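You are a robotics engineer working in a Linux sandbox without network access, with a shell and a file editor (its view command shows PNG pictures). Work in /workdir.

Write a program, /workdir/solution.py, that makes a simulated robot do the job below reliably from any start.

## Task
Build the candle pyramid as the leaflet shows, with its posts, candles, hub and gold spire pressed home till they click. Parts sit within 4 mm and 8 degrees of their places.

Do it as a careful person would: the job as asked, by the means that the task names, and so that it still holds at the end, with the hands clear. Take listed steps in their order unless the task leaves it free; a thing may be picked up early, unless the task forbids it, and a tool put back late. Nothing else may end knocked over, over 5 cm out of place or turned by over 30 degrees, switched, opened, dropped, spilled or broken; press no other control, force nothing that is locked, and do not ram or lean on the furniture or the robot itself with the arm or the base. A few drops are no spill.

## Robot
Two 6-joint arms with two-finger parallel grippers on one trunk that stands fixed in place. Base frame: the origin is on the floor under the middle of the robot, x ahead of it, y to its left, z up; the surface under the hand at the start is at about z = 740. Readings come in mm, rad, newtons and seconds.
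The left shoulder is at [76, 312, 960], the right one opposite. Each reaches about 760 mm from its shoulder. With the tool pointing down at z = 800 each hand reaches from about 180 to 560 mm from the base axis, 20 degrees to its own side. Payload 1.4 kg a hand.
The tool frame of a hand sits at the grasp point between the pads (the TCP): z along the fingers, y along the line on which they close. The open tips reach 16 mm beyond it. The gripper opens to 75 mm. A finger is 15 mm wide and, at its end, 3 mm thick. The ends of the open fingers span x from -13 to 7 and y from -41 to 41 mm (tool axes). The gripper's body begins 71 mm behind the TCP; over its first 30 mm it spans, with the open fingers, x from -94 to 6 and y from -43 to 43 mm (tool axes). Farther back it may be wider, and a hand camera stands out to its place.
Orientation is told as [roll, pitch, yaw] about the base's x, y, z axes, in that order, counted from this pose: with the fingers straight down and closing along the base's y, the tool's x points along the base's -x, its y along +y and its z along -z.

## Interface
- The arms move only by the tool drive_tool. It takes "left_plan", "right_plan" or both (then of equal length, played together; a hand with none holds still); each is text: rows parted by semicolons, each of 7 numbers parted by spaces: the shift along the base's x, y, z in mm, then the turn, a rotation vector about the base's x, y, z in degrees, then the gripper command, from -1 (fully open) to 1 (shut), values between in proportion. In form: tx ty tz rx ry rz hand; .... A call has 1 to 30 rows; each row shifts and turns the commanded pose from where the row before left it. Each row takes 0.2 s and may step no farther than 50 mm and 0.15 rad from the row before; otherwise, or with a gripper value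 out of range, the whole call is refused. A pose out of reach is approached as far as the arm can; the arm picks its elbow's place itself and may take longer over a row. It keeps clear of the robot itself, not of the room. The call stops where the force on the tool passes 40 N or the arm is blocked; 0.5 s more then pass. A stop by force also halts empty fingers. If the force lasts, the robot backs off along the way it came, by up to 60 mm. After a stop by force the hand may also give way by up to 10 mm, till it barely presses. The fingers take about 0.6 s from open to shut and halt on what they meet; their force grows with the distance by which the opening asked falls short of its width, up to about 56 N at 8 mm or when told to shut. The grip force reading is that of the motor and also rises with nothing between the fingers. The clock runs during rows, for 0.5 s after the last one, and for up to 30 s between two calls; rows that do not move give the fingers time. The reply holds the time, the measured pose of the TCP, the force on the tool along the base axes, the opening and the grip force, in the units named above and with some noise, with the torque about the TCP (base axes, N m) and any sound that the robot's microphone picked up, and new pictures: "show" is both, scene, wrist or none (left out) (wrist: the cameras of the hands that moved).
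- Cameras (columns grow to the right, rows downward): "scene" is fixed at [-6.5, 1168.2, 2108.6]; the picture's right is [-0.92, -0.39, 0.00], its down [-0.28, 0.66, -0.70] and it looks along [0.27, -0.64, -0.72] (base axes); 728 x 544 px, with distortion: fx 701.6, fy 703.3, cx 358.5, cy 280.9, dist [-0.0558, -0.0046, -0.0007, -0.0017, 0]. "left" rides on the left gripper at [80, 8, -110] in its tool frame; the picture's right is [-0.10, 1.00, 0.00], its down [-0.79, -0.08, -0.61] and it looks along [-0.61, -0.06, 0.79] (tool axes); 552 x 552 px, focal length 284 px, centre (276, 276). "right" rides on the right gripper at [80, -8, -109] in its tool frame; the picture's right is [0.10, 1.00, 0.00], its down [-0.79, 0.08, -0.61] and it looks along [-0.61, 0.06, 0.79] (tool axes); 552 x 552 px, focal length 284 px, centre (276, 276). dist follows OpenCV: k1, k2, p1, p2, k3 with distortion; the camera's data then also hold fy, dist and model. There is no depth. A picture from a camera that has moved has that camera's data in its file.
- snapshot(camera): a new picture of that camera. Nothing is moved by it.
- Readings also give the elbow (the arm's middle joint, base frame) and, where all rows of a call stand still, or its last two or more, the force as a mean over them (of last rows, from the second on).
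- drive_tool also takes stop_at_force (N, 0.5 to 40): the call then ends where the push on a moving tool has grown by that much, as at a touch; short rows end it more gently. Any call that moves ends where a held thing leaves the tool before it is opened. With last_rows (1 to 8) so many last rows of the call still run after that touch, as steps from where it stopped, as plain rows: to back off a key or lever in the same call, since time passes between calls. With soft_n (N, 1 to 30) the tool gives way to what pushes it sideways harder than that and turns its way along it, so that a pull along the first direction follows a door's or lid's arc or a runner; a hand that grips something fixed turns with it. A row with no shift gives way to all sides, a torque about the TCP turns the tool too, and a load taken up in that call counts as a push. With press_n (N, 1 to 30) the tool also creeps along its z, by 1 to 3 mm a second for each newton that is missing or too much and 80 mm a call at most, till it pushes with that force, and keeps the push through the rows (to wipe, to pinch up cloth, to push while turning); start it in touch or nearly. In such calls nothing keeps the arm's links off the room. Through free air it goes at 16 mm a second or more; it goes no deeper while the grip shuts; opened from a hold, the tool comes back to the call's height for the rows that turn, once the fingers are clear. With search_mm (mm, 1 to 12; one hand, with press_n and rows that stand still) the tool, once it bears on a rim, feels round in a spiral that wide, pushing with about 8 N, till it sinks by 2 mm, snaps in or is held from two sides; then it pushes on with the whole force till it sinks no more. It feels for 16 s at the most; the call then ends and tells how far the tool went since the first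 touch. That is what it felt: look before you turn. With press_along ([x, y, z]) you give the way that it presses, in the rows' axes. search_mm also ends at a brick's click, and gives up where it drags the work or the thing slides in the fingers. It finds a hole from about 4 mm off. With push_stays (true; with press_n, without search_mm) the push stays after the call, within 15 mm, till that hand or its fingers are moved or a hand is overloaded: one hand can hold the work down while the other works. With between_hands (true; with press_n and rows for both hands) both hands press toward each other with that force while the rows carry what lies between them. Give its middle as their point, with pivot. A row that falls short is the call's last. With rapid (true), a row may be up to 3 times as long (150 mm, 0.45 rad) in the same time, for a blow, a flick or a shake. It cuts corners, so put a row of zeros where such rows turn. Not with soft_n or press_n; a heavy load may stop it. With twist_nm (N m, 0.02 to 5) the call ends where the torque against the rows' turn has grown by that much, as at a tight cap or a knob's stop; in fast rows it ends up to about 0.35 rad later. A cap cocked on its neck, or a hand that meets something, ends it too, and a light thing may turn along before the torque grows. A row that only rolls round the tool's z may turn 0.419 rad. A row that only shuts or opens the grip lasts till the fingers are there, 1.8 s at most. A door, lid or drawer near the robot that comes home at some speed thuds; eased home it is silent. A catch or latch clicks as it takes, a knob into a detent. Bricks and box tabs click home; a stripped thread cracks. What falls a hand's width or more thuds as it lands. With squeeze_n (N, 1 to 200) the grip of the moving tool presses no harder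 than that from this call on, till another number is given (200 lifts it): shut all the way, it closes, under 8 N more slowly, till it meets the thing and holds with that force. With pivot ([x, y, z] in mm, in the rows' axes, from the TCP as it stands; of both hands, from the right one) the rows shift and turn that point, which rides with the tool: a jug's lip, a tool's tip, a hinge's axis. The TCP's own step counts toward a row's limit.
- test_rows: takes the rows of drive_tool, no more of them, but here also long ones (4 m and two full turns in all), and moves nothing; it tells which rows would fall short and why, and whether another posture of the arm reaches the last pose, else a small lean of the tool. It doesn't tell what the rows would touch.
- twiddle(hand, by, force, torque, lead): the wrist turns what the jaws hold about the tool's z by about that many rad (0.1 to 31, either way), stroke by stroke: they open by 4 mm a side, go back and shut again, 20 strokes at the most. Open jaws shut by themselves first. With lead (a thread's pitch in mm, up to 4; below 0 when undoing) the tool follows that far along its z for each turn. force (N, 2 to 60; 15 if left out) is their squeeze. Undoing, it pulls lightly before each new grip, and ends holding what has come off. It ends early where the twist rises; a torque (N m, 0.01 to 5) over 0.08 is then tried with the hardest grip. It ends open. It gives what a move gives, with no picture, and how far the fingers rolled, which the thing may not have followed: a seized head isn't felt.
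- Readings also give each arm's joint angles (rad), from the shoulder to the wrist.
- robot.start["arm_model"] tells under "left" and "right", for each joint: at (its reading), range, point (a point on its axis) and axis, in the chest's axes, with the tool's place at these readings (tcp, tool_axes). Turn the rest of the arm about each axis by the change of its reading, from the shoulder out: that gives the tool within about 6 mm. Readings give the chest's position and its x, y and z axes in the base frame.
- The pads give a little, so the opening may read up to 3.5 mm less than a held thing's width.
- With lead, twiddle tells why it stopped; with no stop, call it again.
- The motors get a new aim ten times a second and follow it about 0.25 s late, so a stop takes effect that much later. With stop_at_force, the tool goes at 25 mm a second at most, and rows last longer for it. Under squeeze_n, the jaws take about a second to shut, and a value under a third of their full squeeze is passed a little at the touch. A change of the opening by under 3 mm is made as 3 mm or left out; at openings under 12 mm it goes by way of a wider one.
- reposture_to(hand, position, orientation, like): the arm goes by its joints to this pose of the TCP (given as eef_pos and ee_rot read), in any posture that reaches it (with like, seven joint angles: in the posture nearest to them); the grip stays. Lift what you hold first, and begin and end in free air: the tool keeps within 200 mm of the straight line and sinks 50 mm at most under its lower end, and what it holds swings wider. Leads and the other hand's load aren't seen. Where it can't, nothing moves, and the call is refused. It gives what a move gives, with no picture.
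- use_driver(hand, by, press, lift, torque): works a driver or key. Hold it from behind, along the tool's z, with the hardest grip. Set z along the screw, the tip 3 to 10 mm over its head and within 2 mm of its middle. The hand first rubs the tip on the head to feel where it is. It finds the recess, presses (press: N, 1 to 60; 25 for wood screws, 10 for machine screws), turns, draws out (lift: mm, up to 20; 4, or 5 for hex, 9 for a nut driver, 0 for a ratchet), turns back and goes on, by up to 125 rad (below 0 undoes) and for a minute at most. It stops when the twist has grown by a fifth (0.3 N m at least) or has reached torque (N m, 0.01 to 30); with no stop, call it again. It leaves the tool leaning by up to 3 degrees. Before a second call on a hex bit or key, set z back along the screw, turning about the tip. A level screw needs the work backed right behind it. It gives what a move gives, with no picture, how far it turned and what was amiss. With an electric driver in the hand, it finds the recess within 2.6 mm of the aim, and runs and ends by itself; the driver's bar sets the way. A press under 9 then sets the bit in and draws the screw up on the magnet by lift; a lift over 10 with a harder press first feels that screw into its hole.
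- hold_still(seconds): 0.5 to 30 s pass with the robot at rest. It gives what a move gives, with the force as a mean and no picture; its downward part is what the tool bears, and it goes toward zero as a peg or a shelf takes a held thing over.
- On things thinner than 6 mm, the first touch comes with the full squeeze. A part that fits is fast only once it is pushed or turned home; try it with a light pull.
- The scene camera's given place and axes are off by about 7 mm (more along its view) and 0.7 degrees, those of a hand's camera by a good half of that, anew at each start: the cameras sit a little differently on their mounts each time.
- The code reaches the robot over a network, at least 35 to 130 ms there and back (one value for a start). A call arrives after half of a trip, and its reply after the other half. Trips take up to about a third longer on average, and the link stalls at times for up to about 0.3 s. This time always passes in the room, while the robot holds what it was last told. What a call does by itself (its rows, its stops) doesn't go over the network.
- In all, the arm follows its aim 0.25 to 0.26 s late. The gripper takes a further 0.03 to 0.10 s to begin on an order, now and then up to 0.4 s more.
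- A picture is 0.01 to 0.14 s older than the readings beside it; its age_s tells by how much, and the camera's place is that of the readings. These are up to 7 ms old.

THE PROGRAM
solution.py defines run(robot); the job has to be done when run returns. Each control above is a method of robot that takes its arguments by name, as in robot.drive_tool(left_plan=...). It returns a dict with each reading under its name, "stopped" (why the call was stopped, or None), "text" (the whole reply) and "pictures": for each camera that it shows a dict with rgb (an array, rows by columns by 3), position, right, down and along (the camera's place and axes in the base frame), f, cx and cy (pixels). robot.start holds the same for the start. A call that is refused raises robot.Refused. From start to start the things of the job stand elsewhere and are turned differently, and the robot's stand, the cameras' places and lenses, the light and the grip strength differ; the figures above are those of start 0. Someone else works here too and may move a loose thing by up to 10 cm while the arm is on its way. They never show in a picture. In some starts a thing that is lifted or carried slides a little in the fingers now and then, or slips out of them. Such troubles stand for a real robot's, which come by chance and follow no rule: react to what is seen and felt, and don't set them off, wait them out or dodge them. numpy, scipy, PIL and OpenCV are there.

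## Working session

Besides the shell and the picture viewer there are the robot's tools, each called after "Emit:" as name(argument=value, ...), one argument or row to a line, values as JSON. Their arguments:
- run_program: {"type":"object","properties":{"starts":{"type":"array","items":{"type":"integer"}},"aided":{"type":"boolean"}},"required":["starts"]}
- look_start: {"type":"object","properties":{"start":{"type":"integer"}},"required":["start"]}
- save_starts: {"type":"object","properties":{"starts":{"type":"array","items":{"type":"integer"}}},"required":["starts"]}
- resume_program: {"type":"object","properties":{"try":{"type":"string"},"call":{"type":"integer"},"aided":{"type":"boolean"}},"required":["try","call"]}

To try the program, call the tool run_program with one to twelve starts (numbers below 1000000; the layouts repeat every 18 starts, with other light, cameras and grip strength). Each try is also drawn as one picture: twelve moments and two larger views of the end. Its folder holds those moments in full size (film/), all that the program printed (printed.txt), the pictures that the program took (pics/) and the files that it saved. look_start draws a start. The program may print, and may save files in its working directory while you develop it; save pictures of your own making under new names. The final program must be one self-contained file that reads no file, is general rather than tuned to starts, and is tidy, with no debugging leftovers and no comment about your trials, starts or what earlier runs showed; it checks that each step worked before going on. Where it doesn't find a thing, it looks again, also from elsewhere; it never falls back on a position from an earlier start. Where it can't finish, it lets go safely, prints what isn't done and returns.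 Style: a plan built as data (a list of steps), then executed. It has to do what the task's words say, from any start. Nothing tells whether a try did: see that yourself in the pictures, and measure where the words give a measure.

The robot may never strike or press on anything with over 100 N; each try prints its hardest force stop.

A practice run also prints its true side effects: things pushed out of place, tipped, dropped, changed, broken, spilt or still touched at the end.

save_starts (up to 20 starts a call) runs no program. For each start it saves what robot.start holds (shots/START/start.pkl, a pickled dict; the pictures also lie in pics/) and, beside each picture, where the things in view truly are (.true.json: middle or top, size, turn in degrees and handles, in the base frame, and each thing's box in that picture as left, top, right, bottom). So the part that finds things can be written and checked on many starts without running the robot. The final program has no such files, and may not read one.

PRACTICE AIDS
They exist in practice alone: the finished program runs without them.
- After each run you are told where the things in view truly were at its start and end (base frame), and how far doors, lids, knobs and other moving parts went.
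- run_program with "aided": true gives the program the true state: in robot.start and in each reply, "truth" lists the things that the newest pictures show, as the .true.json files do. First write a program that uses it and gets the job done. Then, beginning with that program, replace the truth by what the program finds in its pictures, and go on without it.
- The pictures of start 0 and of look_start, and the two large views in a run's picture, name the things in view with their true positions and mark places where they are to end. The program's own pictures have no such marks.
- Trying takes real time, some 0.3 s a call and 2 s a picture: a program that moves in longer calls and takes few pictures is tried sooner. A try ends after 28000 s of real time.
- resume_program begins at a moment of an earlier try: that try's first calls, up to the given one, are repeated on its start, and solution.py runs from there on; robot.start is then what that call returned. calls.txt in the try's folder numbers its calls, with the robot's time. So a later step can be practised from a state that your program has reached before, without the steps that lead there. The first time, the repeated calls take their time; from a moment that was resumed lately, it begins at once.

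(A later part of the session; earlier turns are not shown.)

```bash
cd /workdir && cat src/55_find.py src/60_sight.py src/65_moves.py
```

```text
def unexplained(view):
    """At every second pixel, how much likelier its colour is on each material than on what the model shows."""
    rgb = cv2.GaussianBlur(view.rgb, (0, 0), 0.6)[::2, ::2]
    colours = colour_space(rgb, view.cloth)
    pixels = np.mgrid[0:view.size[0]:2, 0:view.size[1]:2].T.astype(float)
    shown = np.hstack([view.cast(row.reshape(-1, 2))[1] for row in np.array_split(pixels, 8)]).reshape(rgb.shape[:2])
    shown[shown == ROOM] = CLOTH
    like = {material: likeness(colours, material) + 0.03 for material in range(CLOTH, GRIPPER + 1)}
    near = {material: cv2.dilate(np.uint8(shown == material), np.ones((5, 5))) for material in np.unique(shown)}
    known = np.max([like[material] * near[material] for material in near], 0)
    hidden = near.get(GRIPPER, 0)
    return {material: np.float32(np.clip(np.log(like[material] / known), -2, 2) * (1 - hidden)) for material in like}


def candidates(view, gains, solids, rests):
    """Poses on the table at which these (solid, pose) pairs would explain the picture, the best first."""
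    eye, layout = view.pose[:3, 3], view.layout
    materials = np.concatenate([solid.materials for solid, _ in solids])
    skin = np.vstack([carry(T, solid.skin[::7]) for solid, T in solids])
    promise = np.max([gains[material] for material in set(materials) - {HOLE, STEEL}], 0)

    def on_table(pixels, height):
        rays = view.rays(pixels)
        return eye + rays * ((TABLE + height - eye[2]) / np.minimum(rays[:, 2:], -0.15))

    height = np.mean([carry(rest, skin)[:, 2].mean() for rest in rests])
    spots = on_table(2.0 * np.argwhere(cv2.erode(promise, np.ones((2, 2))) > 1)[:, ::-1], height)
    spots = spots[(abs(spots[:, 0] - 480) < 290) & (abs(spots[:, 1]) < 620) & (np.linalg.norm(spots - eye, axis=1) < 3 * (eye[2] - TABLE))]
    cell = max(40, np.ptp(skin, axis=0).max() / 2.5)
    _, members, counts = np.unique(spots[:, :2] // cell, axis=0, return_inverse=True, return_counts=True)
    found = []
    for index in np.flatnonzero(counts >= 5):
        spot = spots[members == index].mean(0)
        for rest in rests:
            T = shifted(rest, np.r_[spot[:2] - carry(rest, skin)[:, :2].mean(0), TABLE])
            pixels, depth = view.project(carry(T, skin))
            if depth.min() < 60:
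                continue
            low, high = np.int32(pixels.min(0) // 2 - 5), np.int32(pixels.max(0) // 2 + 6)
            view.arrange([(solid, T @ local) for solid, local in solids])
            grid = np.mgrid[low[0]:high[0], low[1]:high[1]].T
            shown = view.cast(2.0 * grid.reshape(-1, 2))[1].reshape(grid.shape[:2])
            body = np.uint8(shown > CLOTH)
            rim = cv2.dilate(body, np.ones((5, 5))) - cv2.dilate(body, np.ones((3, 3)))
            play = int(0.4 * cell * view.focal[0] / depth.mean()) + 2
            size, corner = tuple(high - low + 2 * play), np.float32([[1, 0, play - low[0]], [0, 1, play - low[1]]])
            layers = [(gains[material], shown == material) for material in np.unique(shown[body > 0])]
            layers.append((-promise.clip(0) * float(min(2, 0.7 * body.sum() / max(rim.sum(), 1))), rim))
            score = sum(cv2.matchTemplate(cv2.warpAffine(gain, corner, size), np.float32(mask), cv2.TM_CCORR)
                        for gain, mask in layers) / max(body.sum(), 12)
            _, best, _, place = cv2.minMaxLoc(score)
            middle = pixels.mean(0, keepdims=True)
            shift = on_table(middle + 2 * (np.array(place) - play), height) - on_table(middle, height)
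            found.append((best, shifted(T, shift[0] * (1, 1, 0))))
    view.layout = layout
    return sorted((pair for pair in found if pair[0] > 0.35), key=lambda pair: -pair[0])


# ---------------------------------------------------------------- seeing

class Trouble(Exception):
    """Something went wrong that a new look, above all at the suspect, and another try may mend."""

    def __init__(self, text, suspect=None):
        super().__init__(text)
        self.suspect = suspect


SEEN, SURE, FOUND = 0.3, 0.45, 0.56     # shares of a model's edges that the picture bears out


def rests(kind, lying=False):
    """The poses in which a thing may rest on the table at the origin."""
    if not lying:
        yaws = np.arange(-45, 46, 9) if kind in RACKS else np.arange(0, max(kind.period / DEG, 1), 12)
        return [at(0, 0, 0, yaw * DEG) for yaw in (yaws if kind not in (HUB, TURNTABLE) else [0])]
    return []


def alike(kind, T, near):
    """The pose T, turned about its axis to the like one that is nearest to another pose."""
    R = T[:3, :3].T @ near[:3, :3]
    spin = np.arctan2(R[1, 0] - R[0, 1], R[0, 0] + R[1, 1])
    return T @ at(0, 0, 0, spin - (wrap(spin, kind.period) if kind.period else 0))


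def merit(quality, bodies):
    """The share of these bodies' edges that matched, and how many edge points show."""
    pairs = np.array([quality[body] for body in bodies if body in quality]).reshape(-1, 2)
    return pairs[:, 0] @ pairs[:, 1] / max(pairs[:, 1].sum(), 1), pairs[:, 1].sum()


class Sight:
    """Keeps the world up to date with the hand cameras' pictures."""

    def __init__(self, robot, world):
        self.robot, self.world = robot, world
        self.quality = {}
        self.spun = None

    def picture(self, arm):
        reply = self.robot.snapshot(camera=arm.name)
        self.world.listen(reply)
        view = View(reply["pictures"][arm.name])
        view.arm = arm
        return view

    def calibrate(self, arm):
        """Finds from the fingers' edges how the camera sits on its mount."""
        view = self.picture(arm)
        for _ in range(2):
            self.world.fit(view, arm.fingers)

    def refine(self, view):
        """Fits all parts to the picture, without heeding those that do not match it."""
        world = self.world
        saved = world.save()
        self.quality = world.fit(view, world.parts)
        good = [body for body, (share, _) in self.quality.items() if share > SEEN]
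        if len(good) < len(self.quality):
            world.restore(saved)
            self.quality.update(world.fit(view, good))

    def look(self, arm, *needed):
        """Takes a picture. What is not where it was is sought in it; the needed things have to show."""
        world, view = self.world, self.picture(arm)
        for body in world.parts:
            if body.parent is None:
                world.loosen(body, spread(0.1, 0, 0, 0.05))
        saved = world.save()
        self.refine(view)
        if self.spun and abs(spin := self.best_spin(view, self.spun, 45 * DEG)) > 3 * DEG:
            local = self.spun.local @ at(0, 0, 0, spin)
            world.restore(saved)
            self.spun.local = local
            self.refine(view)
        self.spun = None
        for body in [body for body in world.parts if body.parent is None or body in needed]:
            share, count = merit(self.quality, [body])
            if share < SURE and count >= (10 if body in needed else 40):
                self.mend(view, body)
        for body in needed:
            if merit(self.quality, [body])[0] < SEEN:
                raise Trouble(f"the {body.kind.name} does not show where it should", body)
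        return view

    def mend(self, view, body):
        """Tries whether a body that matches poorly has slipped a little, or has been moved."""
        world, family = self.world, self.world.family(body)
        saved, before = world.save(), merit(self.quality, family)[0]
        world.loosen(body, spread(6, 0, 0, 4) if body.parent is None else spread(3, 4))
        quality = world.fit(view, family)
        if merit(quality, family)[0] > max(SURE, before + 0.08):
            self.refine(view)
            return
        world.restore(saved)
        if body.parent is None and before < SEEN:
            if self.locate(view, body, near=body.pose()):
                self.refine(view)

    def locate(self, view, body, near=None, lying=False):
        """Seeks a thing on the table in this picture, and returns whether it was found."""
        world, family = self.world, self.world.family(body)
        saved, old = world.save(), body.pose()
        solids = [(member.solid, inverse(old) @ member.pose()) for member in family]
        body.found = False
        world.arrange(view)
        view.balance()
        guesses = near is not None and len(family) > 1 and [at(0, 0, 0, heading(old) + k * 9 * DEG) for k in range(-5, 6)]
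        tried, best = [], (FOUND, None)
        for _, T in candidates(view, unexplained(view), solids, guesses or rests(body.kind, lying)):
            gaps = [gap_between(T, other) for other in tried]
            if len(tried) == 4 or any(np.linalg.norm(gap * (1, 1, 1, 40, 40, 40)) < 14 for gap in gaps):
                continue
            if near is not None and np.linalg.norm(gap_between(T, near)[:2]) > 140:
                continue
            tried.append(T)
            world.put_as_seen(body, alike(body.kind, T, old), view)
            world.fit(view, family)
            if body.kind in (HUB, TURNTABLE) and len(family) == 1:
                body.local = body.local @ at(0, 0, 0, self.best_spin(view, body, body.kind.period / 2))
                world.loosen(body, spread(0, 0, 0, 3))
            share, count = merit(world.fit(view, family), family)
            if share > best[0] and count >= 14:
                best = share, world.save()
            world.restore(saved)
        world.restore(best[1] or saved)
        return best[1] is not None

    def match(self, view, bodies):
        """The share of these bodies' edges that the picture shows just where they are thought to be."""
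        self.world.arrange(view)
        trusts = [0.0]
        for body in bodies:
            _, pixels, normals, materials = view.outline(body.solid, body.pose())
            if len(pixels):
                offsets, scores = view.edge_scores(pixels, normals, materials, 4)
                trusts += list(pick_edges(offsets, scores, np.zeros(len(pixels)), np.full(len(pixels), 1.5))[1])
        return np.mean(trusts)

    def best_spin(self, view, body, limit):
        """The turn of a body about its axis with which its pegs, slots and load match the picture best."""
        local, family = body.local, self.world.family(body)
        spins, matches = np.arange(-limit, limit + 0.01, 5 * DEG), []
        for spin in spins:
            body.local = local @ at(0, 0, 0, spin)
            matches.append(self.match(view, family) - 0.01 * abs(spin))
        body.local = local
        self.world.arrange(view)
        return spins[np.argmax(matches)]


# ---------------------------------------------------------------- moving

RUN_UP = 0.011
GREATEST_LAG = np.array([120, 0.34])    # shift and turn of the tool behind its command, short of counting as blocked


def gripper_points(opening):
    """Points on the fingers and on the rest of the gripper, in the tool's frame."""
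    fingers = [finger.skin[::3] + (0, side * opening / 2, 0) for side, finger in zip((1, -1), FINGERS)]
    return np.vstack(fingers), np.vstack([PALM.skin, CAMERA.skin])


class Obstacles:
    """The table, the robot's front and the surfaces of some (solid, pose) pairs."""

    def __init__(self, solids):
        self.tree = cKDTree(np.vstack([carry(T, solid.skin) for solid, T in solids] + [np.zeros((1, 3))]))

    def clearance(self, points, enough=25.0):
        x, _, z = points.T
        front = np.maximum(x - 150, np.minimum(z - 842, x - 112))
        return min(self.tree.query(points, distance_upper_bound=enough)[0].min(), z.min() - TABLE, front.min(), enough)


def placed(bodies):
    return [(body.solid, body.pose()) for body in bodies]


class Moves:
    """Drives the arms. Friction leaves each joint short of its command, so commands lead by as much."""

    def __init__(self, robot, world):
        self.robot, self.world = robot, world

    def send(self, arm, commands):
        """Plays a list of joint commands, one row each, or more where a step is too long."""
        rows, last, grip = [], arm.forward(arm.command)[0], 1 - 2 * arm.opening / OPENING
        for command in commands:
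            T = arm.forward(command)[0]
            step = gap_between(last, T)
            count = int(max(np.linalg.norm(step[:3]) / 48, np.linalg.norm(step[3:]) / 0.145)) + 1
            rows += [" ".join(f"{x:.4f}" for x in (*step[:3] / count, *step[3:] / count / DEG, grip))] * count
            last = T
        for first in range(0, len(rows), 30):
            reply = self.robot.drive_tool(**{arm.name + "_plan": ";".join(rows[first:first + 30])})
            self.world.take(reply)
            self.world.listen(reply)
            if reply["stopped"] or "out of reach" in reply["text"]:
                arm.command = arm.angles
                raise Trouble(f"the {arm.name} arm stopped short")
        arm.command = commands[-1]

    def glide(self, arm, path, stride=40.0, free=True):
        """Goes through these joint readings. In free air it learns by how much the joints trail."""
        commands, last, run = [arm.command], arm.angles, np.zeros(6)
        for goal in path:
            way = goal - last
            moving = abs(way) > 0.0008
            run = np.where(moving & (way * run < 0), 0, run) + way * moving
            lead = np.where(run > 0, arm.trail[1], arm.trail[0])
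            length = np.linalg.norm(gap_between(arm.forward(last)[0], arm.forward(goal)[0])[:3])
            count = int(max(length, 350 * abs(way).max()) / stride) + 1
            for k in range(0 if len(commands) == 1 else 1, count + 1):
                commands.append(np.where(run != 0, last + way * k / count - lead, commands[-1]))
            last = goal
        self.send(arm, commands[1:] + commands[-1:])
        rest = arm.angles - arm.command
        if free and abs(arm.angles - last).max() > 0.08:
            arm.command = arm.angles - lead
            raise Trouble(f"the {arm.name} arm did not get there")
        if free:
            for row, way in enumerate((run < -0.004, run > 0.004)):
                arm.trail[row] += 0.45 * way * (rest - arm.trail[row])

    def line(self, arm, *goals, stride=15.0, free=True):
        """Goes along straight lines through these true poses of the tool."""
        path, T = [], arm.pose()
        for goal in goals:
            step = gap_between(T, goal)
            count = int(max(np.linalg.norm(step[:3]), 150 * np.linalg.norm(step[3:])) / stride) + 1
            path += [arm.angles_for(moved(T, step * (k + 1) / count)) for k in range(count)]
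            T = goal
        if arm.slack(np.array(path)).min() < -0.1:
            raise Trouble(f"the {arm.name} arm does not reach")
        self.glide(arm, path, 1.5 * stride, free)

    def rise(self, arm, height):
        self.line(arm, shifted(arm.pose(), UP * height), free=False)

    def retreat(self, arm, height):
        """Goes up, and as much toward the arm's foot as it has to."""
        inward = np.r_[unit(arm.foot - arm.pose()[:2, 3]), 0]
        goals = [shifted(arm.pose(), height * way) for way in (UP, UP + 0.5 * inward, 0.6 * UP + inward, 0.5 * UP, 0.1 * UP)]
        slacks = [min(arm.slack(arm.angles_for(goal)), 0.05) for goal in goals]
        self.line(arm, goals[np.argmax(slacks)], free=False)

    def swoop(self, arm, goal, height, free=True):
        """Comes straight down to the goal from a height. Joints that hardly share in that get a run-up before."""
        low, middle, high = (arm.angles_for(shifted(goal, UP * level)) for level in (0, height, height + 6))
        idle = abs(low - middle) < 0.005
        low[idle] = middle[idle] = (0.65 * low + 0.35 * middle)[idle]
        start = middle - np.where(low < middle, -1, 1) * np.maximum(abs(high - middle), RUN_UP)
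        lift = [arm.angles_for(shifted(arm.pose(), UP * 0.8 * height))] if arm.pose()[2, 3] < goal[2, 3] + 0.6 * height else []
        self.glide(arm, lift + [start, middle, low], 7.0, free)

    def bear(self, arm, angles, force, point):
        """The command with which the arm, held at these readings, pushes with a force at a point of the tool."""
        T, jacobian, _ = arm.forward(angles)
        torque = jacobian.T @ np.r_[force, np.cross(T[:3, :3] @ point, force)]
        share = np.clip(0.5 + torque / STIFFNESS / (arm.trail[0] - arm.trail[1]), 0, 1)
        give = torque / STIFFNESS
        give /= max(1, *np.linalg.norm((jacobian @ give).reshape(2, 3), axis=1) / GREATEST_LAG)
        return angles + give - share * arm.trail[1] - (1 - share) * arm.trail[0]

    def ramp(self, arm, *commands):
        """Goes through these commands in small steps, and rests at the last."""
        rows = [arm.command]
        for command in commands:
            rows += list(np.linspace(rows[-1], command, int(abs(command - rows[-1]).max() / 0.025) + 2)[1:])
        self.send(arm, rows[1:] + rows[-1:])

    def push(self, arm, force, point):
        """Presses straight down where the tool is. Something has to bear it."""
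        with suppress(Trouble):
            self.ramp(arm, self.bear(arm, arm.angles, -UP * force, point))

    def relax(self, arm):
        self.push(arm, 0.0, np.zeros(3))

    def coax(self, arm, point, depth):
        """Leans straight down, which slides a part down a chamfer, and then aims that much deeper."""
        lean, drop = (arm.angles_for(shifted(arm.pose(), -UP * way)) for way in (1, depth))
        lean = self.bear(arm, lean, -UP * 3.0, point)
        self.ramp(arm, lean, lean, self.bear(arm, drop, -UP * 0.4, point))

    def grip(self, arm, opening):
        arm.opening = min(opening, OPENING)
        self.send(arm, [arm.command])

    def travel(self, arm, goal):
        """Goes to a pose by the shortest of some arched ways that keeps clear of everything."""
        world = self.world
        other = world.arms[OTHER_HAND[arm.name]]
        things = [body for body in world.parts if body is not arm.load] + other.fingers + [other.palm]
        obstacles = Obstacles(placed(things) + [(CAMERA, other.pose())])
        cloud = np.vstack(gripper_points(max(arm.opening, arm.gap)))[::2]
        if arm.load:
            cloud = np.vstack([cloud, carry(arm.load.local, arm.load.solid.skin[::3])])
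        ends = (arm.pose(), goal)
        room = [obstacles.clearance(carry(T, cloud)) for T in ends]
        farthest = max(LEAFLET, *(beyond(carry(T, cloud)) for T in ends)) + 5

        def arch(T, height):
            inward = np.r_[unit(arm.foot - T[:2, 3]), 0]
            levels = sorted({0, min(height, 70), height})
            return [arm.angles_for(shifted(T, UP * level + inward * 0.7 * max(0, level - 70))) for level in levels]

        def shortfall(path):
            worst = 0.0
            for a, b in zip(path, path[1:]):
                for angles in np.linspace(a, b, int(abs(b - a).max() / 0.04) + 2)[1:]:
                    T = arm.pose_at(angles)
                    points = carry(T, cloud)
                    need = min(24, *(r - 2 + 0.25 * np.linalg.norm((T - end)[:3, 3]) for r, end in zip(room, ends)))
                    worst = max(worst, need - obstacles.clearance(points), beyond(points) - farthest)
                    if worst > 12:
                        return worst
            return worst

        ups, downs = ([arch(T, height) for height in (0, 35, 70, 120, 180, 240)] for T in ends)
        paths = [np.array(up + down[::-1]) for up in ups for down in downs]
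        paths = [path for path in paths if arm.slack(path[1:]).min() > -0.02]
        best = (12, None)
        for path in sorted(paths, key=lambda path: np.linalg.norm(np.diff(path, axis=0), axis=1).sum()):
            best = min(best, (shortfall(path), path), key=lambda pair: pair[0])
            if best[0] <= 0:
                break
        if best[1] is None:
            raise Trouble(f"the {arm.name} arm finds no clear way")
        self.glide(arm, best[1][1:])


LEAFLET = 650.0


def beyond(points):
    """How far the points reach toward the leaflet, which leans back behind the work."""
    return np.max(points[:, 0] - 0.25 * (points[:, 2] - TABLE) - 2 * np.maximum(abs(points[:, 1] + 100) - 300, 0))
```

```bash
cd /workdir && cat src/70_grips.py src/75_seat.py src/90_plan.py src/95_run.py
```

```text
# ---------------------------------------------------------------- choosing grips

PITCHES = np.array([15, 22, 30, 37, 44, 50, 56, 62]) * DEG
LOWEST_CORNER = np.array([6.5, 0.0, 16.0])


@cache
def grips(kind):
    """Tool poses in a part's frame, by hold and pitch and then by heading, and a cost for each."""
    tools, costs = [], []
    for rank, (forward, height) in enumerate(kind.holds):
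        for pitch in PITCHES:
            tool = tool_at((forward - 1, 0, height), -pitch) @ pose(-LOWEST_CORNER)
            foot = carry(inverse(tool), -UP * 10) - (80, 0, -110)
            aslant = np.arccos(unit(foot) @ (-0.61, 0, 0.79))
            tools.append([at(0, 0, 0, np.pi * (2 * k / kind.headings + (forward < 0))) @ tool for k in range(kind.headings)])
            costs.append(0.2 * rank + 0.4 * ((pitch - 35 * DEG) / (25 * DEG)) ** 2 + lack(-aslant, -32 * DEG, 12 * DEG))
    return np.array(tools), np.array(costs)


def lack(value, enough, scale):
    return (np.maximum(enough - value, 0) / scale) ** 2


def hover_height(kind, T, tool):
    """How far over its grip the hand has to be for the fingertips to clear the part."""
    return max(45.0, carry(T, kind.solid.skin)[:, 2].max() - tool[2, 3] + 36)


class Access:
    """The cost for an arm of each grip on a part that has the pose T. Collisions are checked on demand."""

    def __init__(self, arm, kind, T, obstacles, margin, choices=None):
        self.pose, self.obstacles, self.own = T, obstacles, Obstacles([(kind.solid, T)])
        self.grips, costs = choices or grips(kind)
        self.fingers, self.body = gripper_points(min(kind.width + 2 * margin, OPENING))
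        error = arm.effects @ arm.errors
        tools = pose(-error[:3]) @ T @ self.grips
        tools[..., :3, :3] = turn(-error[3:]) @ tools[..., :3, :3]
        angles, over = arm.solve(tools), arm.solve(pose(UP * 70) @ tools)
        slack = np.minimum(arm.slack(angles), arm.slack(over) + 0.04)
        self.cost = costs[:, None] + 2 * lack(slack, 0.3, 0.25) + 0.6 * (angles[..., 4] - np.pi / 2) ** 2 + 0.2 * angles[..., 5] ** 2
        self.cost[(slack < 0.06) | (tools[..., 2, 2] > -0.2)] = np.inf
        self.checked = np.zeros(self.cost.shape, bool)

    def check(self, index):
        if self.checked[index]:
            return
        self.checked[index] = True
        tool = self.pose @ self.grips[index]
        fingers, body = carry(tool, self.fingers), carry(tool, self.body)
        near = self.obstacles.clearance(np.vstack([fingers + UP * lift for lift in (0, 8, 20)]), 8)
        far = near > 0.8 and min(self.own.clearance(body) + 4, *(self.obstacles.clearance(body + UP * lift) for lift in (0, 25, 50)))
        self.cost[index] += np.inf if far < 7 else lack(near, 7, 5) + 2 * lack(far, 22, 14)

    def best(self):
        while True:
            index = np.unravel_index(self.cost.argmin(), self.cost.shape)
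            if self.checked[index] or self.cost[index] == np.inf:
                return self.cost[index], self.grips[index]
            self.check(index)


def best_grip(pick, place, period, bound=np.inf):
    """The cost of the cheapest grip that suits both ends, and that grip. From the bound on, a cost counts as endless."""
    rows, headings = pick.cost.shape
    stride = max(1, round(headings * period / (2 * np.pi)))
    while True:
        alike = place.cost.reshape(rows, -1, stride)
        total = pick.cost + np.tile(alike.min(1), headings // stride)
        row, side = np.unravel_index(total.argmin(), total.shape)
        other = alike[row, :, side % stride].argmin() * stride + side % stride
        if total.min() >= bound:
            return np.inf, None
        if pick.checked[row, side] and place.checked[row, other]:
            return total.min(), pick.grips[row, side]
        place.check((row, other))
        if place.cost[row, other] < np.inf:
            pick.check((row, side))


# ---------------------------------------------------------------- setting a held part in its seat

SPOTS = np.mgrid[-6:6.1:0.3, -5.1:5.2:0.3].reshape(2, -1).T     # outward from the arm's foot, and sideways
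PRESS = (7, 12, 16, 20, 25, 30)                                 # newtons
TOUCHES = 20


class Seating:
    """The held part, and the seat on the host that it is to go into."""

    def __init__(self, builder, arm, host, seat):
        self.moves, self.builder, self.arm, self.host, self.seat = builder.moves, builder, arm, host, seat
        self.part, self.kind, self.clicks = arm.load, arm.load.kind, builder.world.clicks
        self.dip = 3.4 if self.kind.gentle else 5.5             # how far under a rim the part is aimed
        x, y = unit((host.pose() @ seat)[:2, 3] - arm.foot)
        self.outward = np.array([[x, -y], [y, x]])

    def goal(self, height, aside=(0, 0)):
        """The tool's pose that holds the part over its seat."""
        return shifted(self.host.pose() @ self.seat, np.r_[self.outward @ aside, height]) @ inverse(self.part.local)

    def offset(self):
        """Where the part's foot is from its seat: outward, sideways and up."""
        way = carry(self.part.pose(), self.kind.foot) - carry(self.host.pose() @ self.seat, self.kind.foot)
        return np.r_[way[:2] @ self.outward, way[2]]

    def foot(self):
        return carry(self.part.local, self.kind.foot)

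    def look(self):
        self.builder.look_at_load(self.arm, self.host)

    def caught(self, starts):
        """For each place of touching down, the chance of dropping into a seat that lies at each spot.

        An arm that is held up on its way down slides outward, so a touch sweeps a short line.
        """
        way = SPOTS - np.reshape(starts, (-1, 1, 2))
        return 0.8 * np.exp(-((way[..., 0] / self.dip - 0.22) / 0.35) ** 4 - (way[..., 1] / self.kind.play) ** 2)

    def insert(self):
        planned = self.goal(0)
        self.moves.travel(self.arm, self.goal(self.kind.rims[0] + 24))
        self.look()
        if np.linalg.norm(gap_between(planned, self.goal(0))[:2]) > 25:
            raise Trouble(f"the {self.host.kind.name} has been moved")
        for rim, floor, stroke in zip(self.kind.rims, (*np.add(self.kind.rims[1:], 2), -1), (11, 6)):
            self.enter(rim, floor, stroke)

    def enter(self, rim, floor, stroke):
        """Touches down where the seat is likeliest, given the pictures and the misses, till the part is past the rim."""
        sight = unit(self.arm.camera.pose()[:2, 2]) @ self.outward
        belief = (1 + ((SPOTS @ sight / 1.1) ** 2 + (SPOTS @ (-sight[1], sight[0]) / 0.6) ** 2) / 4) ** -3
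        for _ in range(TOUCHES):
            chances = self.caught(SPOTS) @ belief
            for patience in (0.7, 0.55, 0.3, 0):
                self.moves.swoop(self.arm, self.goal(rim + 1.8, SPOTS[chances.argmax()]), stroke)
                self.look()
                sweep = self.caught(self.offset()[:2])[0]
                if sweep @ belief > patience * chances.max():
                    break
            self.lower(rim - self.dip)
            if self.offset()[2] > rim - 3.5 and not self.kind.gentle:
                self.moves.coax(self.arm, self.foot(), 5)
            self.builder.shake(self.host)
            if self.offset()[2] < rim - self.dip / 2:
                self.sink(floor)
                if self.offset()[2] < rim - 4.5:
                    return
            belief *= 1 - sweep
        raise Trouble(f"the {self.kind.name} does not go into its seat")

    def lower(self, height, back=0.0):
        way = self.offset()[2] - height
        if way > 0:
            goal = shifted(self.arm.pose(), -np.r_[self.outward[:, 0] * back, way])
            self.moves.line(self.arm, goal, stride=2 + way / 12, free=False)

    def sink(self, floor):
        """Lowers the part till it is down or is held up; by short stages, if it must not be dragged aside."""
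        first = self.offset()
        for _ in range(8):
            out, _, height = self.offset()
            if height < floor + 1.5:
                return
            self.lower(max(floor, height - (4.5 if self.kind.gentle else 99)), np.clip(out - first[0], -1, 1))
            if self.offset()[2] > height - 1.2:
                return

    def bottom_out(self):
        """Works the part down to the bottom. One that has to click is pressed harder till it does."""
        kind, world, height = self.kind, self.builder.world, np.inf
        while not kind.gentle and 1.5 + 2 * kind.click < self.offset()[2] < height - 0.3:
            height = self.offset()[2]
            self.moves.coax(self.arm, self.foot(), min(height + 3, 9))
        if not kind.click and self.offset()[2] > (2.5 if kind.gentle else -np.inf):
            self.moves.push(self.arm, 3, self.foot())
        for force in PRESS if kind.click else ():
            *aside, height = self.offset()
            if world.clicks > self.clicks or height > 4 + force / 3 or np.linalg.norm(aside) > 7 + force / 2:
                return
            self.moves.push(self.arm, force, self.foot())


# ---------------------------------------------------------------- the plan

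class Step:
    """An action of the builder. To fit is to set a part of some kind in a seat on its host."""

    def __init__(self, action, kind=None, host=None, seat=np.eye(4)):
        self.action, self.kind, self.host, self.seat = action, kind, host, seat

    def __str__(self):
        return f"{self.action} the {self.kind.name}" if self.kind else self.action


HUB_SEAT = at(0, 0, SHAFT_TOP, 30 * DEG)
VANE_SEATS = [at(0, 0, HUB_TOP, k * 60 * DEG) @ at(SLOT, 0, 0.5) @ DROOP for k in (1, 2, 3, 4, 5, 0)]
PLAN = [
    Step("survey"),
    Step("fit", TURNTABLE, BASE, at(0, 0, WASHER_TOP, -40 * DEG)),
    Step("fit", TOADSTOOL, TURNTABLE, at(*PEGS[1], DISC_TOP)),
    *(Step("fit", FIR, TURNTABLE, at(*PEGS[k], DISC_TOP)) for k in (0, 2)),
    Step("aim", VANE, TURNTABLE, HUB_SEAT @ VANE_SEATS[0]),
    *(Step("fit", POST, BASE, at(*HOLES[k], BASE_TOP)) for k in (2, 0, 1)),
    *(Step("fit", CANDLE, BASE, at(*CUPS[k], 21.6)) for k in (2, 0, 1)),
    Step("fit", CROWN, BASE, at(0, 0, BASE_TOP + POST_TOP)),
    Step("fit", HUB, TURNTABLE, HUB_SEAT),
    *(Step("fit", VANE, HUB, seat) for seat in VANE_SEATS),
    Step("fit", SPIRE, HUB, at(0, 0, HUB_TOP)),
    Step("align", TURNTABLE),
    Step("finish"),
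]


TRIES = 4


def carry_out(builder, step):
    """Does one step; after a trouble it recovers and tries again. Returns the trouble that it gave up on."""
    trouble = None
    for _ in range(TRIES):
        try:
            if trouble:
                builder.recover(getattr(trouble, 'suspect', None))
            getattr(builder, step.action)(step)
            return None
        except (Trouble, builder.moves.robot.Refused) as error:
            trouble = error
            print(f"{step}: {error}")
    return trouble


def run(robot):
    builder = Builder(robot)
    for index, step in enumerate(PLAN):
        if carry_out(builder, step):
            print("Not done: " + ", ".join(map(str, PLAN[index:])))
            return
    print("The pyramid is built.")
```

```bash
cd /workdir && cat src/80_build.py
```

```text
# ---------------------------------------------------------------- building

PICK_MARGIN, PLACE_MARGIN, STRADDLE_MARGIN = 7.0, 3.0, 4.0      # of each open finger from the part
RELEASE = 2 * PLACE_MARGIN + 1.5            # by how much the fingers open to let go
AWKWARD = 9.0                               # the cost of a move from which on another way is sought

# Views of the table: the point looked at, the distance, the elevation and the turn from the arm's own direction.
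SURVEY = [((470, -330), 400, 50, 0), ((500, -120), 430, 44, -12), ((460, -30), 370, 58, 14),
          ((470, 330), 400, 50, 0), ((350, 210), 330, 66, 8), ((500, 120), 430, 44, 12), ((460, 30), 370, 58, -14)]
SEARCH = [((x, side * y), 340, elevation, side * aside) for elevation, aside in ((62, 15), (50, -22))
          for x in (350, 470, 590) for y in (60, 240, 430) for side in (1, -1)]


def viewpoint(arm, target, distance, elevation, side=0.0):
    """The tool pose from which the camera sees a point, well below the fingertips."""
    azimuth = bearing(target[:2] - arm.foot) + side * DEG
    eye = target - distance * turn(UP * azimuth) @ turn((0, elevation * DEG, 0))[:, 0]
    return tool_at(eye, (elevation - 72) * DEG, azimuth) @ pose(-arm.camera.local[:3, 3])


def cheapest(plans):
    return min(plans, key=lambda plan: plan[0])


class Builder:
    def __init__(self, robot):
        self.world = World(robot.start)
        self.sight, self.moves = Sight(robot, self.world), Moves(robot, self.world)
        self.arms = list(self.world.arms.values())
        self.base, self.rotor = self.world.all(BASE)[0], self.world.all(TURNTABLE)[0]
        self.active = None

    # ------------------------------------------------------------ finding

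    def home(self, arm):
        return tool_at((285, np.sign(arm.foot[1]) * 330, 1000), -15 * DEG)

    def use(self, arm):
        """Parks the other arm, if that one worked last."""
        if self.active not in (None, arm):
            self.moves.travel(self.active, self.home(self.active))
        self.active = arm

    def missing(self):
        return [body for body in self.world.kit if body.parent is None and not body.found]

    def look_over(self, target, distance, elevation, side):
        """Looks at a point of the table with the nearer hand, and seeks there what is missing."""
        arm = self.world.arms[HANDS[target[1] < 0]]
        self.use(arm)
        self.moves.travel(arm, viewpoint(arm, np.r_[target, TABLE], distance, elevation, side))
        view = self.sight.look(arm)
        if [body for body in self.missing() if self.sight.locate(view, body)]:
            self.sight.refine(view)

    def survey(self, step):
        """Learns how the cameras sit, and looks over the table with both hands."""
        if self.active is None:
            for arm in self.arms:
                self.sight.calibrate(arm)
                self.moves.glide(arm, [arm.angles_for(self.home(arm))])
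        for view in SURVEY:
            self.look_over(*view)
        self.search((400, 0))

    def search(self, around):
        """Looks for what is missing from more and more places."""
        for view in sorted(SEARCH, key=lambda view: np.linalg.norm(np.subtract(view[0], around)) - 6 * view[2]):
            if not self.missing():
                return
            with suppress(Trouble):
                self.look_over(*view)
        if self.missing():
            raise Trouble(f"the {self.missing()[0].kind.name} is not to be seen")

    # ------------------------------------------------------------ choosing

    def obstacles(self, part):
        return Obstacles(placed(body for body in self.world.parts if body is not part))

    def carry_plan(self, part, start, goal, bound=np.inf):
        """The cheapest (cost, arm, grip) that takes a part from one pose to another."""
        obstacles, kind, best = self.obstacles(part), part.kind, (np.inf, None, None)
        for arm in self.arms:
            pick, place = Access(arm, kind, start, obstacles, PICK_MARGIN - 2), Access(arm, kind, goal, obstacles, PLACE_MARGIN)
            cost, grip = best_grip(pick, place, kind.period, min(bound, best[0]))
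            best = cheapest([best, (cost, arm, grip)])
        return best

    def place_plan(self, arm, goal):
        """The cost of holding the part, as it lies in the fingers, at the goal, and its best turn there."""
        part, kind = arm.load, arm.load.kind
        spins = np.arange(0, 2 * np.pi - 0.01, kind.period or 5 * DEG)
        choices = np.array([[at(0, 0, 0, spin) @ inverse(part.local) for spin in spins]]), np.zeros(1)
        cost, grip = Access(arm, kind, goal, self.obstacles(part), PLACE_MARGIN, choices).best()
        return cost, grip @ part.local

    def parts_plan(self, parts, goal, bound=np.inf):
        """The cheapest (cost, arm, grip, part) that brings one of the parts to a pose."""
        best = (np.inf, None, None, None)
        for part in parts:
            best = cheapest([best, (*self.carry_plan(part, part.pose(), goal, min(bound, best[0])), part)])
        return best

    def best_rotor_turn(self, parts, host, seat):
        """The turn of the rotor after which a seat on it is easiest to fill: in line with the arm and the axis.

        A vane's slot lies a little ahead of that line, which leaves reach for turning on to the next one.
        """
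        lead, weight = (15 * DEG, 8) if parts[0].kind is VANE else (0, 2)
        local, best = self.rotor.local, (AWKWARD + 3, 0.0)
        for angle in sorted(np.arange(-180, 180, 12) * DEG, key=abs):
            effort = (angle != 0) * 0.5 + abs(angle) / 3
            self.rotor.local = at(0, 0, 0, angle) @ local
            axis, goal = self.rotor.pose()[:2, 3], host.pose() @ seat
            cost, arm, _, _ = self.parts_plan(parts, goal, best[0] - effort)
            if arm:
                aslant = bearing(goal[:2, 3] - axis) - bearing(axis - arm.foot) - lead
                best = min(best, (cost + effort + weight * np.sin(aslant) ** 2, angle))
        self.rotor.local = local
        return best[1]

    def stops(self, part):
        """Poses on free spots of the table in which the part can be left for a moment, the handiest first."""
        reach = np.linalg.norm(part.kind.solid.skin[:, :2], axis=1).max()
        spots = np.mgrid[290:620:40, -460:440:40, TABLE:TABLE + 1].reshape(3, -1).T
        room = self.obstacles(part).tree.query(spots + UP * 10)[0] - reach
        costs = np.hypot(spots[:, 0] - 350, spots[:, 1] / 2) / 100 + lack(room, 70, 25)
        yaws = heading(part.pose()) + np.array([0] if part.kind.headings > 3 else [0, 40, -40]) * DEG
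        return [at(*spots[index], yaw) for index in np.argsort(costs) if room[index] > 15 for yaw in yaws]

    # ------------------------------------------------------------ handling

    def shake(self, host):
        """After a touch, the base may have slid a little and the rotor may have turned."""
        self.world.loosen(self.base, spread(0.4, 0, 0, 0.25))
        if self.rotor in host.chain():
            self.world.loosen(self.rotor, spread(0.15, 0.25, 0, 3))
            self.sight.spun = self.rotor

    def reach(self, arm, part, grip, opening):
        """Brings the open fingers down on both sides of a part."""
        moves, sight, kind = self.moves, self.sight, part.kind
        self.use(arm)
        arm.opening = min(opening, OPENING)
        planned = part.pose() @ grip
        moves.travel(arm, shifted(planned, UP * hover_height(kind, part.pose(), planned)))
        sight.look(arm, part)
        if np.linalg.norm(gap_between(planned, part.pose() @ grip) * (1, 1, 1, 60, 60, 60)) > 16:
            raise Trouble(f"the {kind.name} has been moved")
        moves.line(arm, shifted(part.pose() @ grip, UP * 40), shifted(part.pose() @ grip, UP * 14))
        sight.look(arm, part)
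        moves.line(arm, part.pose() @ grip)
        for _ in range(3):
            if np.linalg.norm(gap_between(part.pose() @ grip, arm.pose())[:3]) > 2:
                moves.swoop(arm, part.pose() @ grip, 10)

    def take(self, arm, part, grip):
        """Closes the fingers on a part."""
        self.reach(arm, part, grip, part.kind.width + 2 * PICK_MARGIN)
        self.moves.grip(arm, 0.0)
        if not -7 < arm.gap - part.kind.width < 6:
            raise Trouble(f"the fingers missed the {part.kind.name}", part)

    def hold(self, arm, part, grip):
        self.take(arm, part, grip)
        self.world.hand_over(part, arm, np.array([0.4, 1.0, 0.4, 0.015, 0.015, 0.015]))
        arm.load = part

    def pick(self, arm, part, grip):
        self.hold(arm, part, grip)
        self.moves.rise(arm, part.kind.rims[0] + 22)
        self.look_at_load(arm)

    def look_at_load(self, arm, *needed):
        if arm.gap < arm.load.kind.width - 7:
            raise Trouble(f"the {arm.load.kind.name} has slipped out")
        self.world.loosen(arm.load, spread(0.15, 0.4))
        self.sight.look(arm, arm.load, *needed)

    def let_go(self, arm, parent):
        """The held part stays where it is, on this parent."""
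        part = arm.load
        self.moves.relax(arm)
        self.world.hand_over(part, parent, spread(0.8, 1.0))
        arm.load = None
        self.moves.grip(arm, arm.gap + RELEASE)
        self.moves.rise(arm, hover_height(part.kind, part.pose(), arm.pose()))
        self.sight.look(arm, part)

    def set_down(self, arm, T):
        """Sets the held part on the table."""
        part = arm.load
        T = T @ self.place_plan(arm, T)[1]
        self.moves.travel(arm, shifted(T, UP * 24) @ inverse(part.local))
        self.look_at_load(arm)
        self.moves.swoop(arm, shifted(T, UP * 2) @ inverse(part.local), 10)
        self.moves.line(arm, shifted(arm.pose(), UP * (T[2, 3] - part.pose()[2, 3] - 2)), stride=2, free=False)
        self.let_go(arm, None)
        self.world.put(part, None, at(*part.pose()[:2, 3], TABLE, heading(part.pose())), spread(2, 0.05, 0.05, 2))

    def relay(self, parts, goal):
        """Takes one of the parts to a place on the table from which a hand can bring it to the goal."""
        best = (2 * AWKWARD, None)
        for rank, stop in enumerate(self.stops(parts[0])):
            if best[0] < 3 + rank / 10:
                break
            onward = self.carry_plan(parts[0], stop, goal, min(AWKWARD, best[0] - 0.5))[0]
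            if onward < np.inf:
                cost, *plan = self.parts_plan(parts, stop, best[0] - onward)
                best = cheapest([best, (cost + onward, *plan, stop)])
        if best[1]:
            _, arm, grip, part, stop = best
            self.pick(arm, part, grip)
            self.set_down(arm, stop)

    def misfit(self, part, host, seat):
        """By how much a part is aside from its seat, above it, and turned."""
        gap = gap_between(alike(part.kind, host.pose() @ seat, part.pose()), part.pose())
        return np.linalg.norm(gap[:2]), gap[2], np.linalg.norm(gap[3:])

    def turn_rotor(self, yaw, tolerance):
        """Turns the turntable, with all that it carries, to this angle on the base."""
        for _ in range(8):
            wanted = wrap(yaw - heading(self.rotor.local))
            if abs(wanted) < tolerance:
                return
            strokes = int(abs(wanted) / (95 * DEG)) + 1
            plans = (self.stroke_plan(wanted / count) for count in (strokes, strokes + 1, 2 * strokes + 2))
            plan = next((plan for plan in plans if plan[0] < AWKWARD), None)
            if plan is None:
                raise Trouble("no hand can turn the turntable")
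            self.stroke(*plan[1:])
        raise Trouble("the turntable does not turn as it should")

    def stroke_plan(self, angle):
        """The cheapest (cost, arm, grip, handle, way to hold it, angle) that turns the rotor by this angle."""
        vanes, hubs = ([body for body in self.world.all(kind) if body.seat] for kind in (VANE, HUB))
        handles = [(vane, way) for vane in vanes for way in STRADDLES] or [(body, body.kind) for body in hubs or [self.rotor]]
        local, plans = self.rotor.local, []
        for handle, way in handles:
            ends = []
            for self.rotor.local in (local @ at(0, 0, 0, angle), local):
                obstacles = self.obstacles(handle)
                ends.append([Access(arm, way, handle.pose(), obstacles, PLACE_MARGIN + 1) for arm in self.arms])
            for arm, end, start in zip(self.arms, *ends):
                cost, grip = best_grip(start, end, 2 * np.pi)
                plans.append((cost + 1.5 * (arm is not self.active), arm, grip, handle, way, angle))
        return cheapest(plans)

    def stroke(self, arm, grip, handle, way, angle):
        """Takes the rotor round by a handle. A vane is only straddled, so that nothing tugs at the shaft."""
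        moves, rotor, lag = self.moves, self.rotor, 0.0
        if way in STRADDLES:
            self.reach(arm, handle, grip, way.width + 2 * STRADDLE_MARGIN)
            lag = np.sign(angle) * STRADDLE_MARGIN / STRADDLES[way]
        else:
            self.take(arm, handle, grip)
        axis, tool = pose(rotor.pose()[:3, 3]), arm.pose()
        steps = np.linspace(0, angle + lag, int(abs(angle + lag) / (6 * DEG)) + 2)[1:]
        moves.line(arm, *(axis @ at(0, 0, 0, a) @ inverse(axis) @ tool for a in (*steps, angle)), free=False)
        rotor.local = rotor.local @ at(0, 0, 0, gap_between(tool, arm.pose())[5])
        self.shake(rotor)
        if way not in STRADDLES:
            moves.relax(arm)
            moves.grip(arm, arm.gap + RELEASE)
        moves.rise(arm, hover_height(handle.kind, handle.pose(), arm.pose()))
        self.sight.look(arm, handle)

    def spare(self, kind):
        """The parts of a kind that are still to be fitted; one that is on the pyramid already goes first."""
        parts = [body for body in self.world.all(kind) if not body.seat]
        return [body for body in parts if self.base in body.chain()] or parts

    def fetch(self, step, host):
        """Picks up a part in such a way that it can be brought to the step's seat."""
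        parts = self.spare(step.kind)
        if self.rotor in host.chain() and step.seat[:2, 3].any():
            self.aim(step)
        if self.parts_plan(parts, host.pose() @ step.seat)[0] > AWKWARD:
            self.relay(parts, host.pose() @ step.seat)
        cost, arm, grip, part = self.parts_plan(parts, host.pose() @ step.seat)
        if cost == np.inf:
            raise Trouble(f"no hand can bring the {step.kind.name} to its seat")
        self.pick(arm, part, grip)

    def put_aside(self, arm):
        """Sets the held part on a free spot of the table."""
        stop = next((T for T in self.stops(arm.load) if self.place_plan(arm, T)[0] < 4), None)
        if stop is None:
            raise Trouble(f"there is no place to put the {arm.load.kind.name} down")
        self.set_down(arm, stop)

    # ------------------------------------------------------------ the steps

    def aim(self, step):
        """Turns the rotor so that the step's seat is easy to fill."""
        angle = self.best_rotor_turn(self.spare(step.kind), self.world.all(step.host)[0], step.seat)
        self.turn_rotor(heading(self.rotor.local) + angle, 12 * DEG)

    def fit(self, step):
        """Fetches a part and sets it in its seat. One that is in there already is not lifted, only pressed down."""
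        world, kind = self.world, step.kind
        host, part = world.all(step.host)[0], self.spare(kind)[0]
        aside, height, _ = self.misfit(part, host, step.seat)
        if not self.active.load and aside < 3 and height < kind.rims[-1] - 3:
            cost, arm, grip = self.carry_plan(part, part.pose(), part.pose())
            if cost == np.inf:
                raise Trouble(f"no hand can get at the {kind.name}")
            self.hold(arm, part, grip)
            seating = Seating(self, arm, host, alike(kind, step.seat, inverse(host.pose()) @ part.pose()))
        else:
            if not self.active.load:
                self.fetch(step, host)
            arm, part = self.active, self.active.load
            cost, spin = self.place_plan(arm, host.pose() @ step.seat)
            if cost == np.inf:
                self.put_aside(arm)
                raise Trouble(f"the {kind.name} lay badly in the fingers")
            seating = Seating(self, arm, host, step.seat @ spin)
            seating.insert()
        seating.bottom_out()
        self.let_go(arm, host)
        aside, height, angle = self.misfit(part, host, step.seat)
        if world.clicks <= seating.clicks if kind.click else np.hypot(aside, height) > 3.2 or angle > 7 * DEG:
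            raise Trouble(f"the {kind.name} is not home", part)
        part.seat = step
        seat = host.pose() @ step.seat
        world.put(part, host, seat @ at(0, 0, 0, wrap(heading(inverse(seat) @ part.pose()), kind.period or 1e-6)), spread(0.4, 0.7, 0.4, 2))

    def align(self, step):
        self.turn_rotor(heading(step.seat), 3.5 * DEG)

    def finish(self, step):
        self.moves.travel(self.active, self.home(self.active))

    def recover(self, suspect):
        """Gets the hand clear, and finds what has been lost."""
        arm = self.active
        self.moves.relax(arm)
        if arm.load and (arm.gap < arm.load.kind.width - 7 or suspect is arm.load):
            suspect, arm.load = arm.load, None
            self.world.lose(suspect)
        if not arm.load and arm.opening == 0:
            self.moves.grip(arm, max(arm.gap + 8, 30))
        self.moves.retreat(arm, 50)
        if suspect:
            place = suspect.pose()[:2, 3].clip((300, -480), (620, 420))
            self.look_over(tuple(place.tolist()), 340, 55, 0)
            for body in suspect.chain()[::-1]:
                if merit(self.sight.quality, [body])[0] < SURE:
                    self.world.lose(body)
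                    break
            self.search(place)
```

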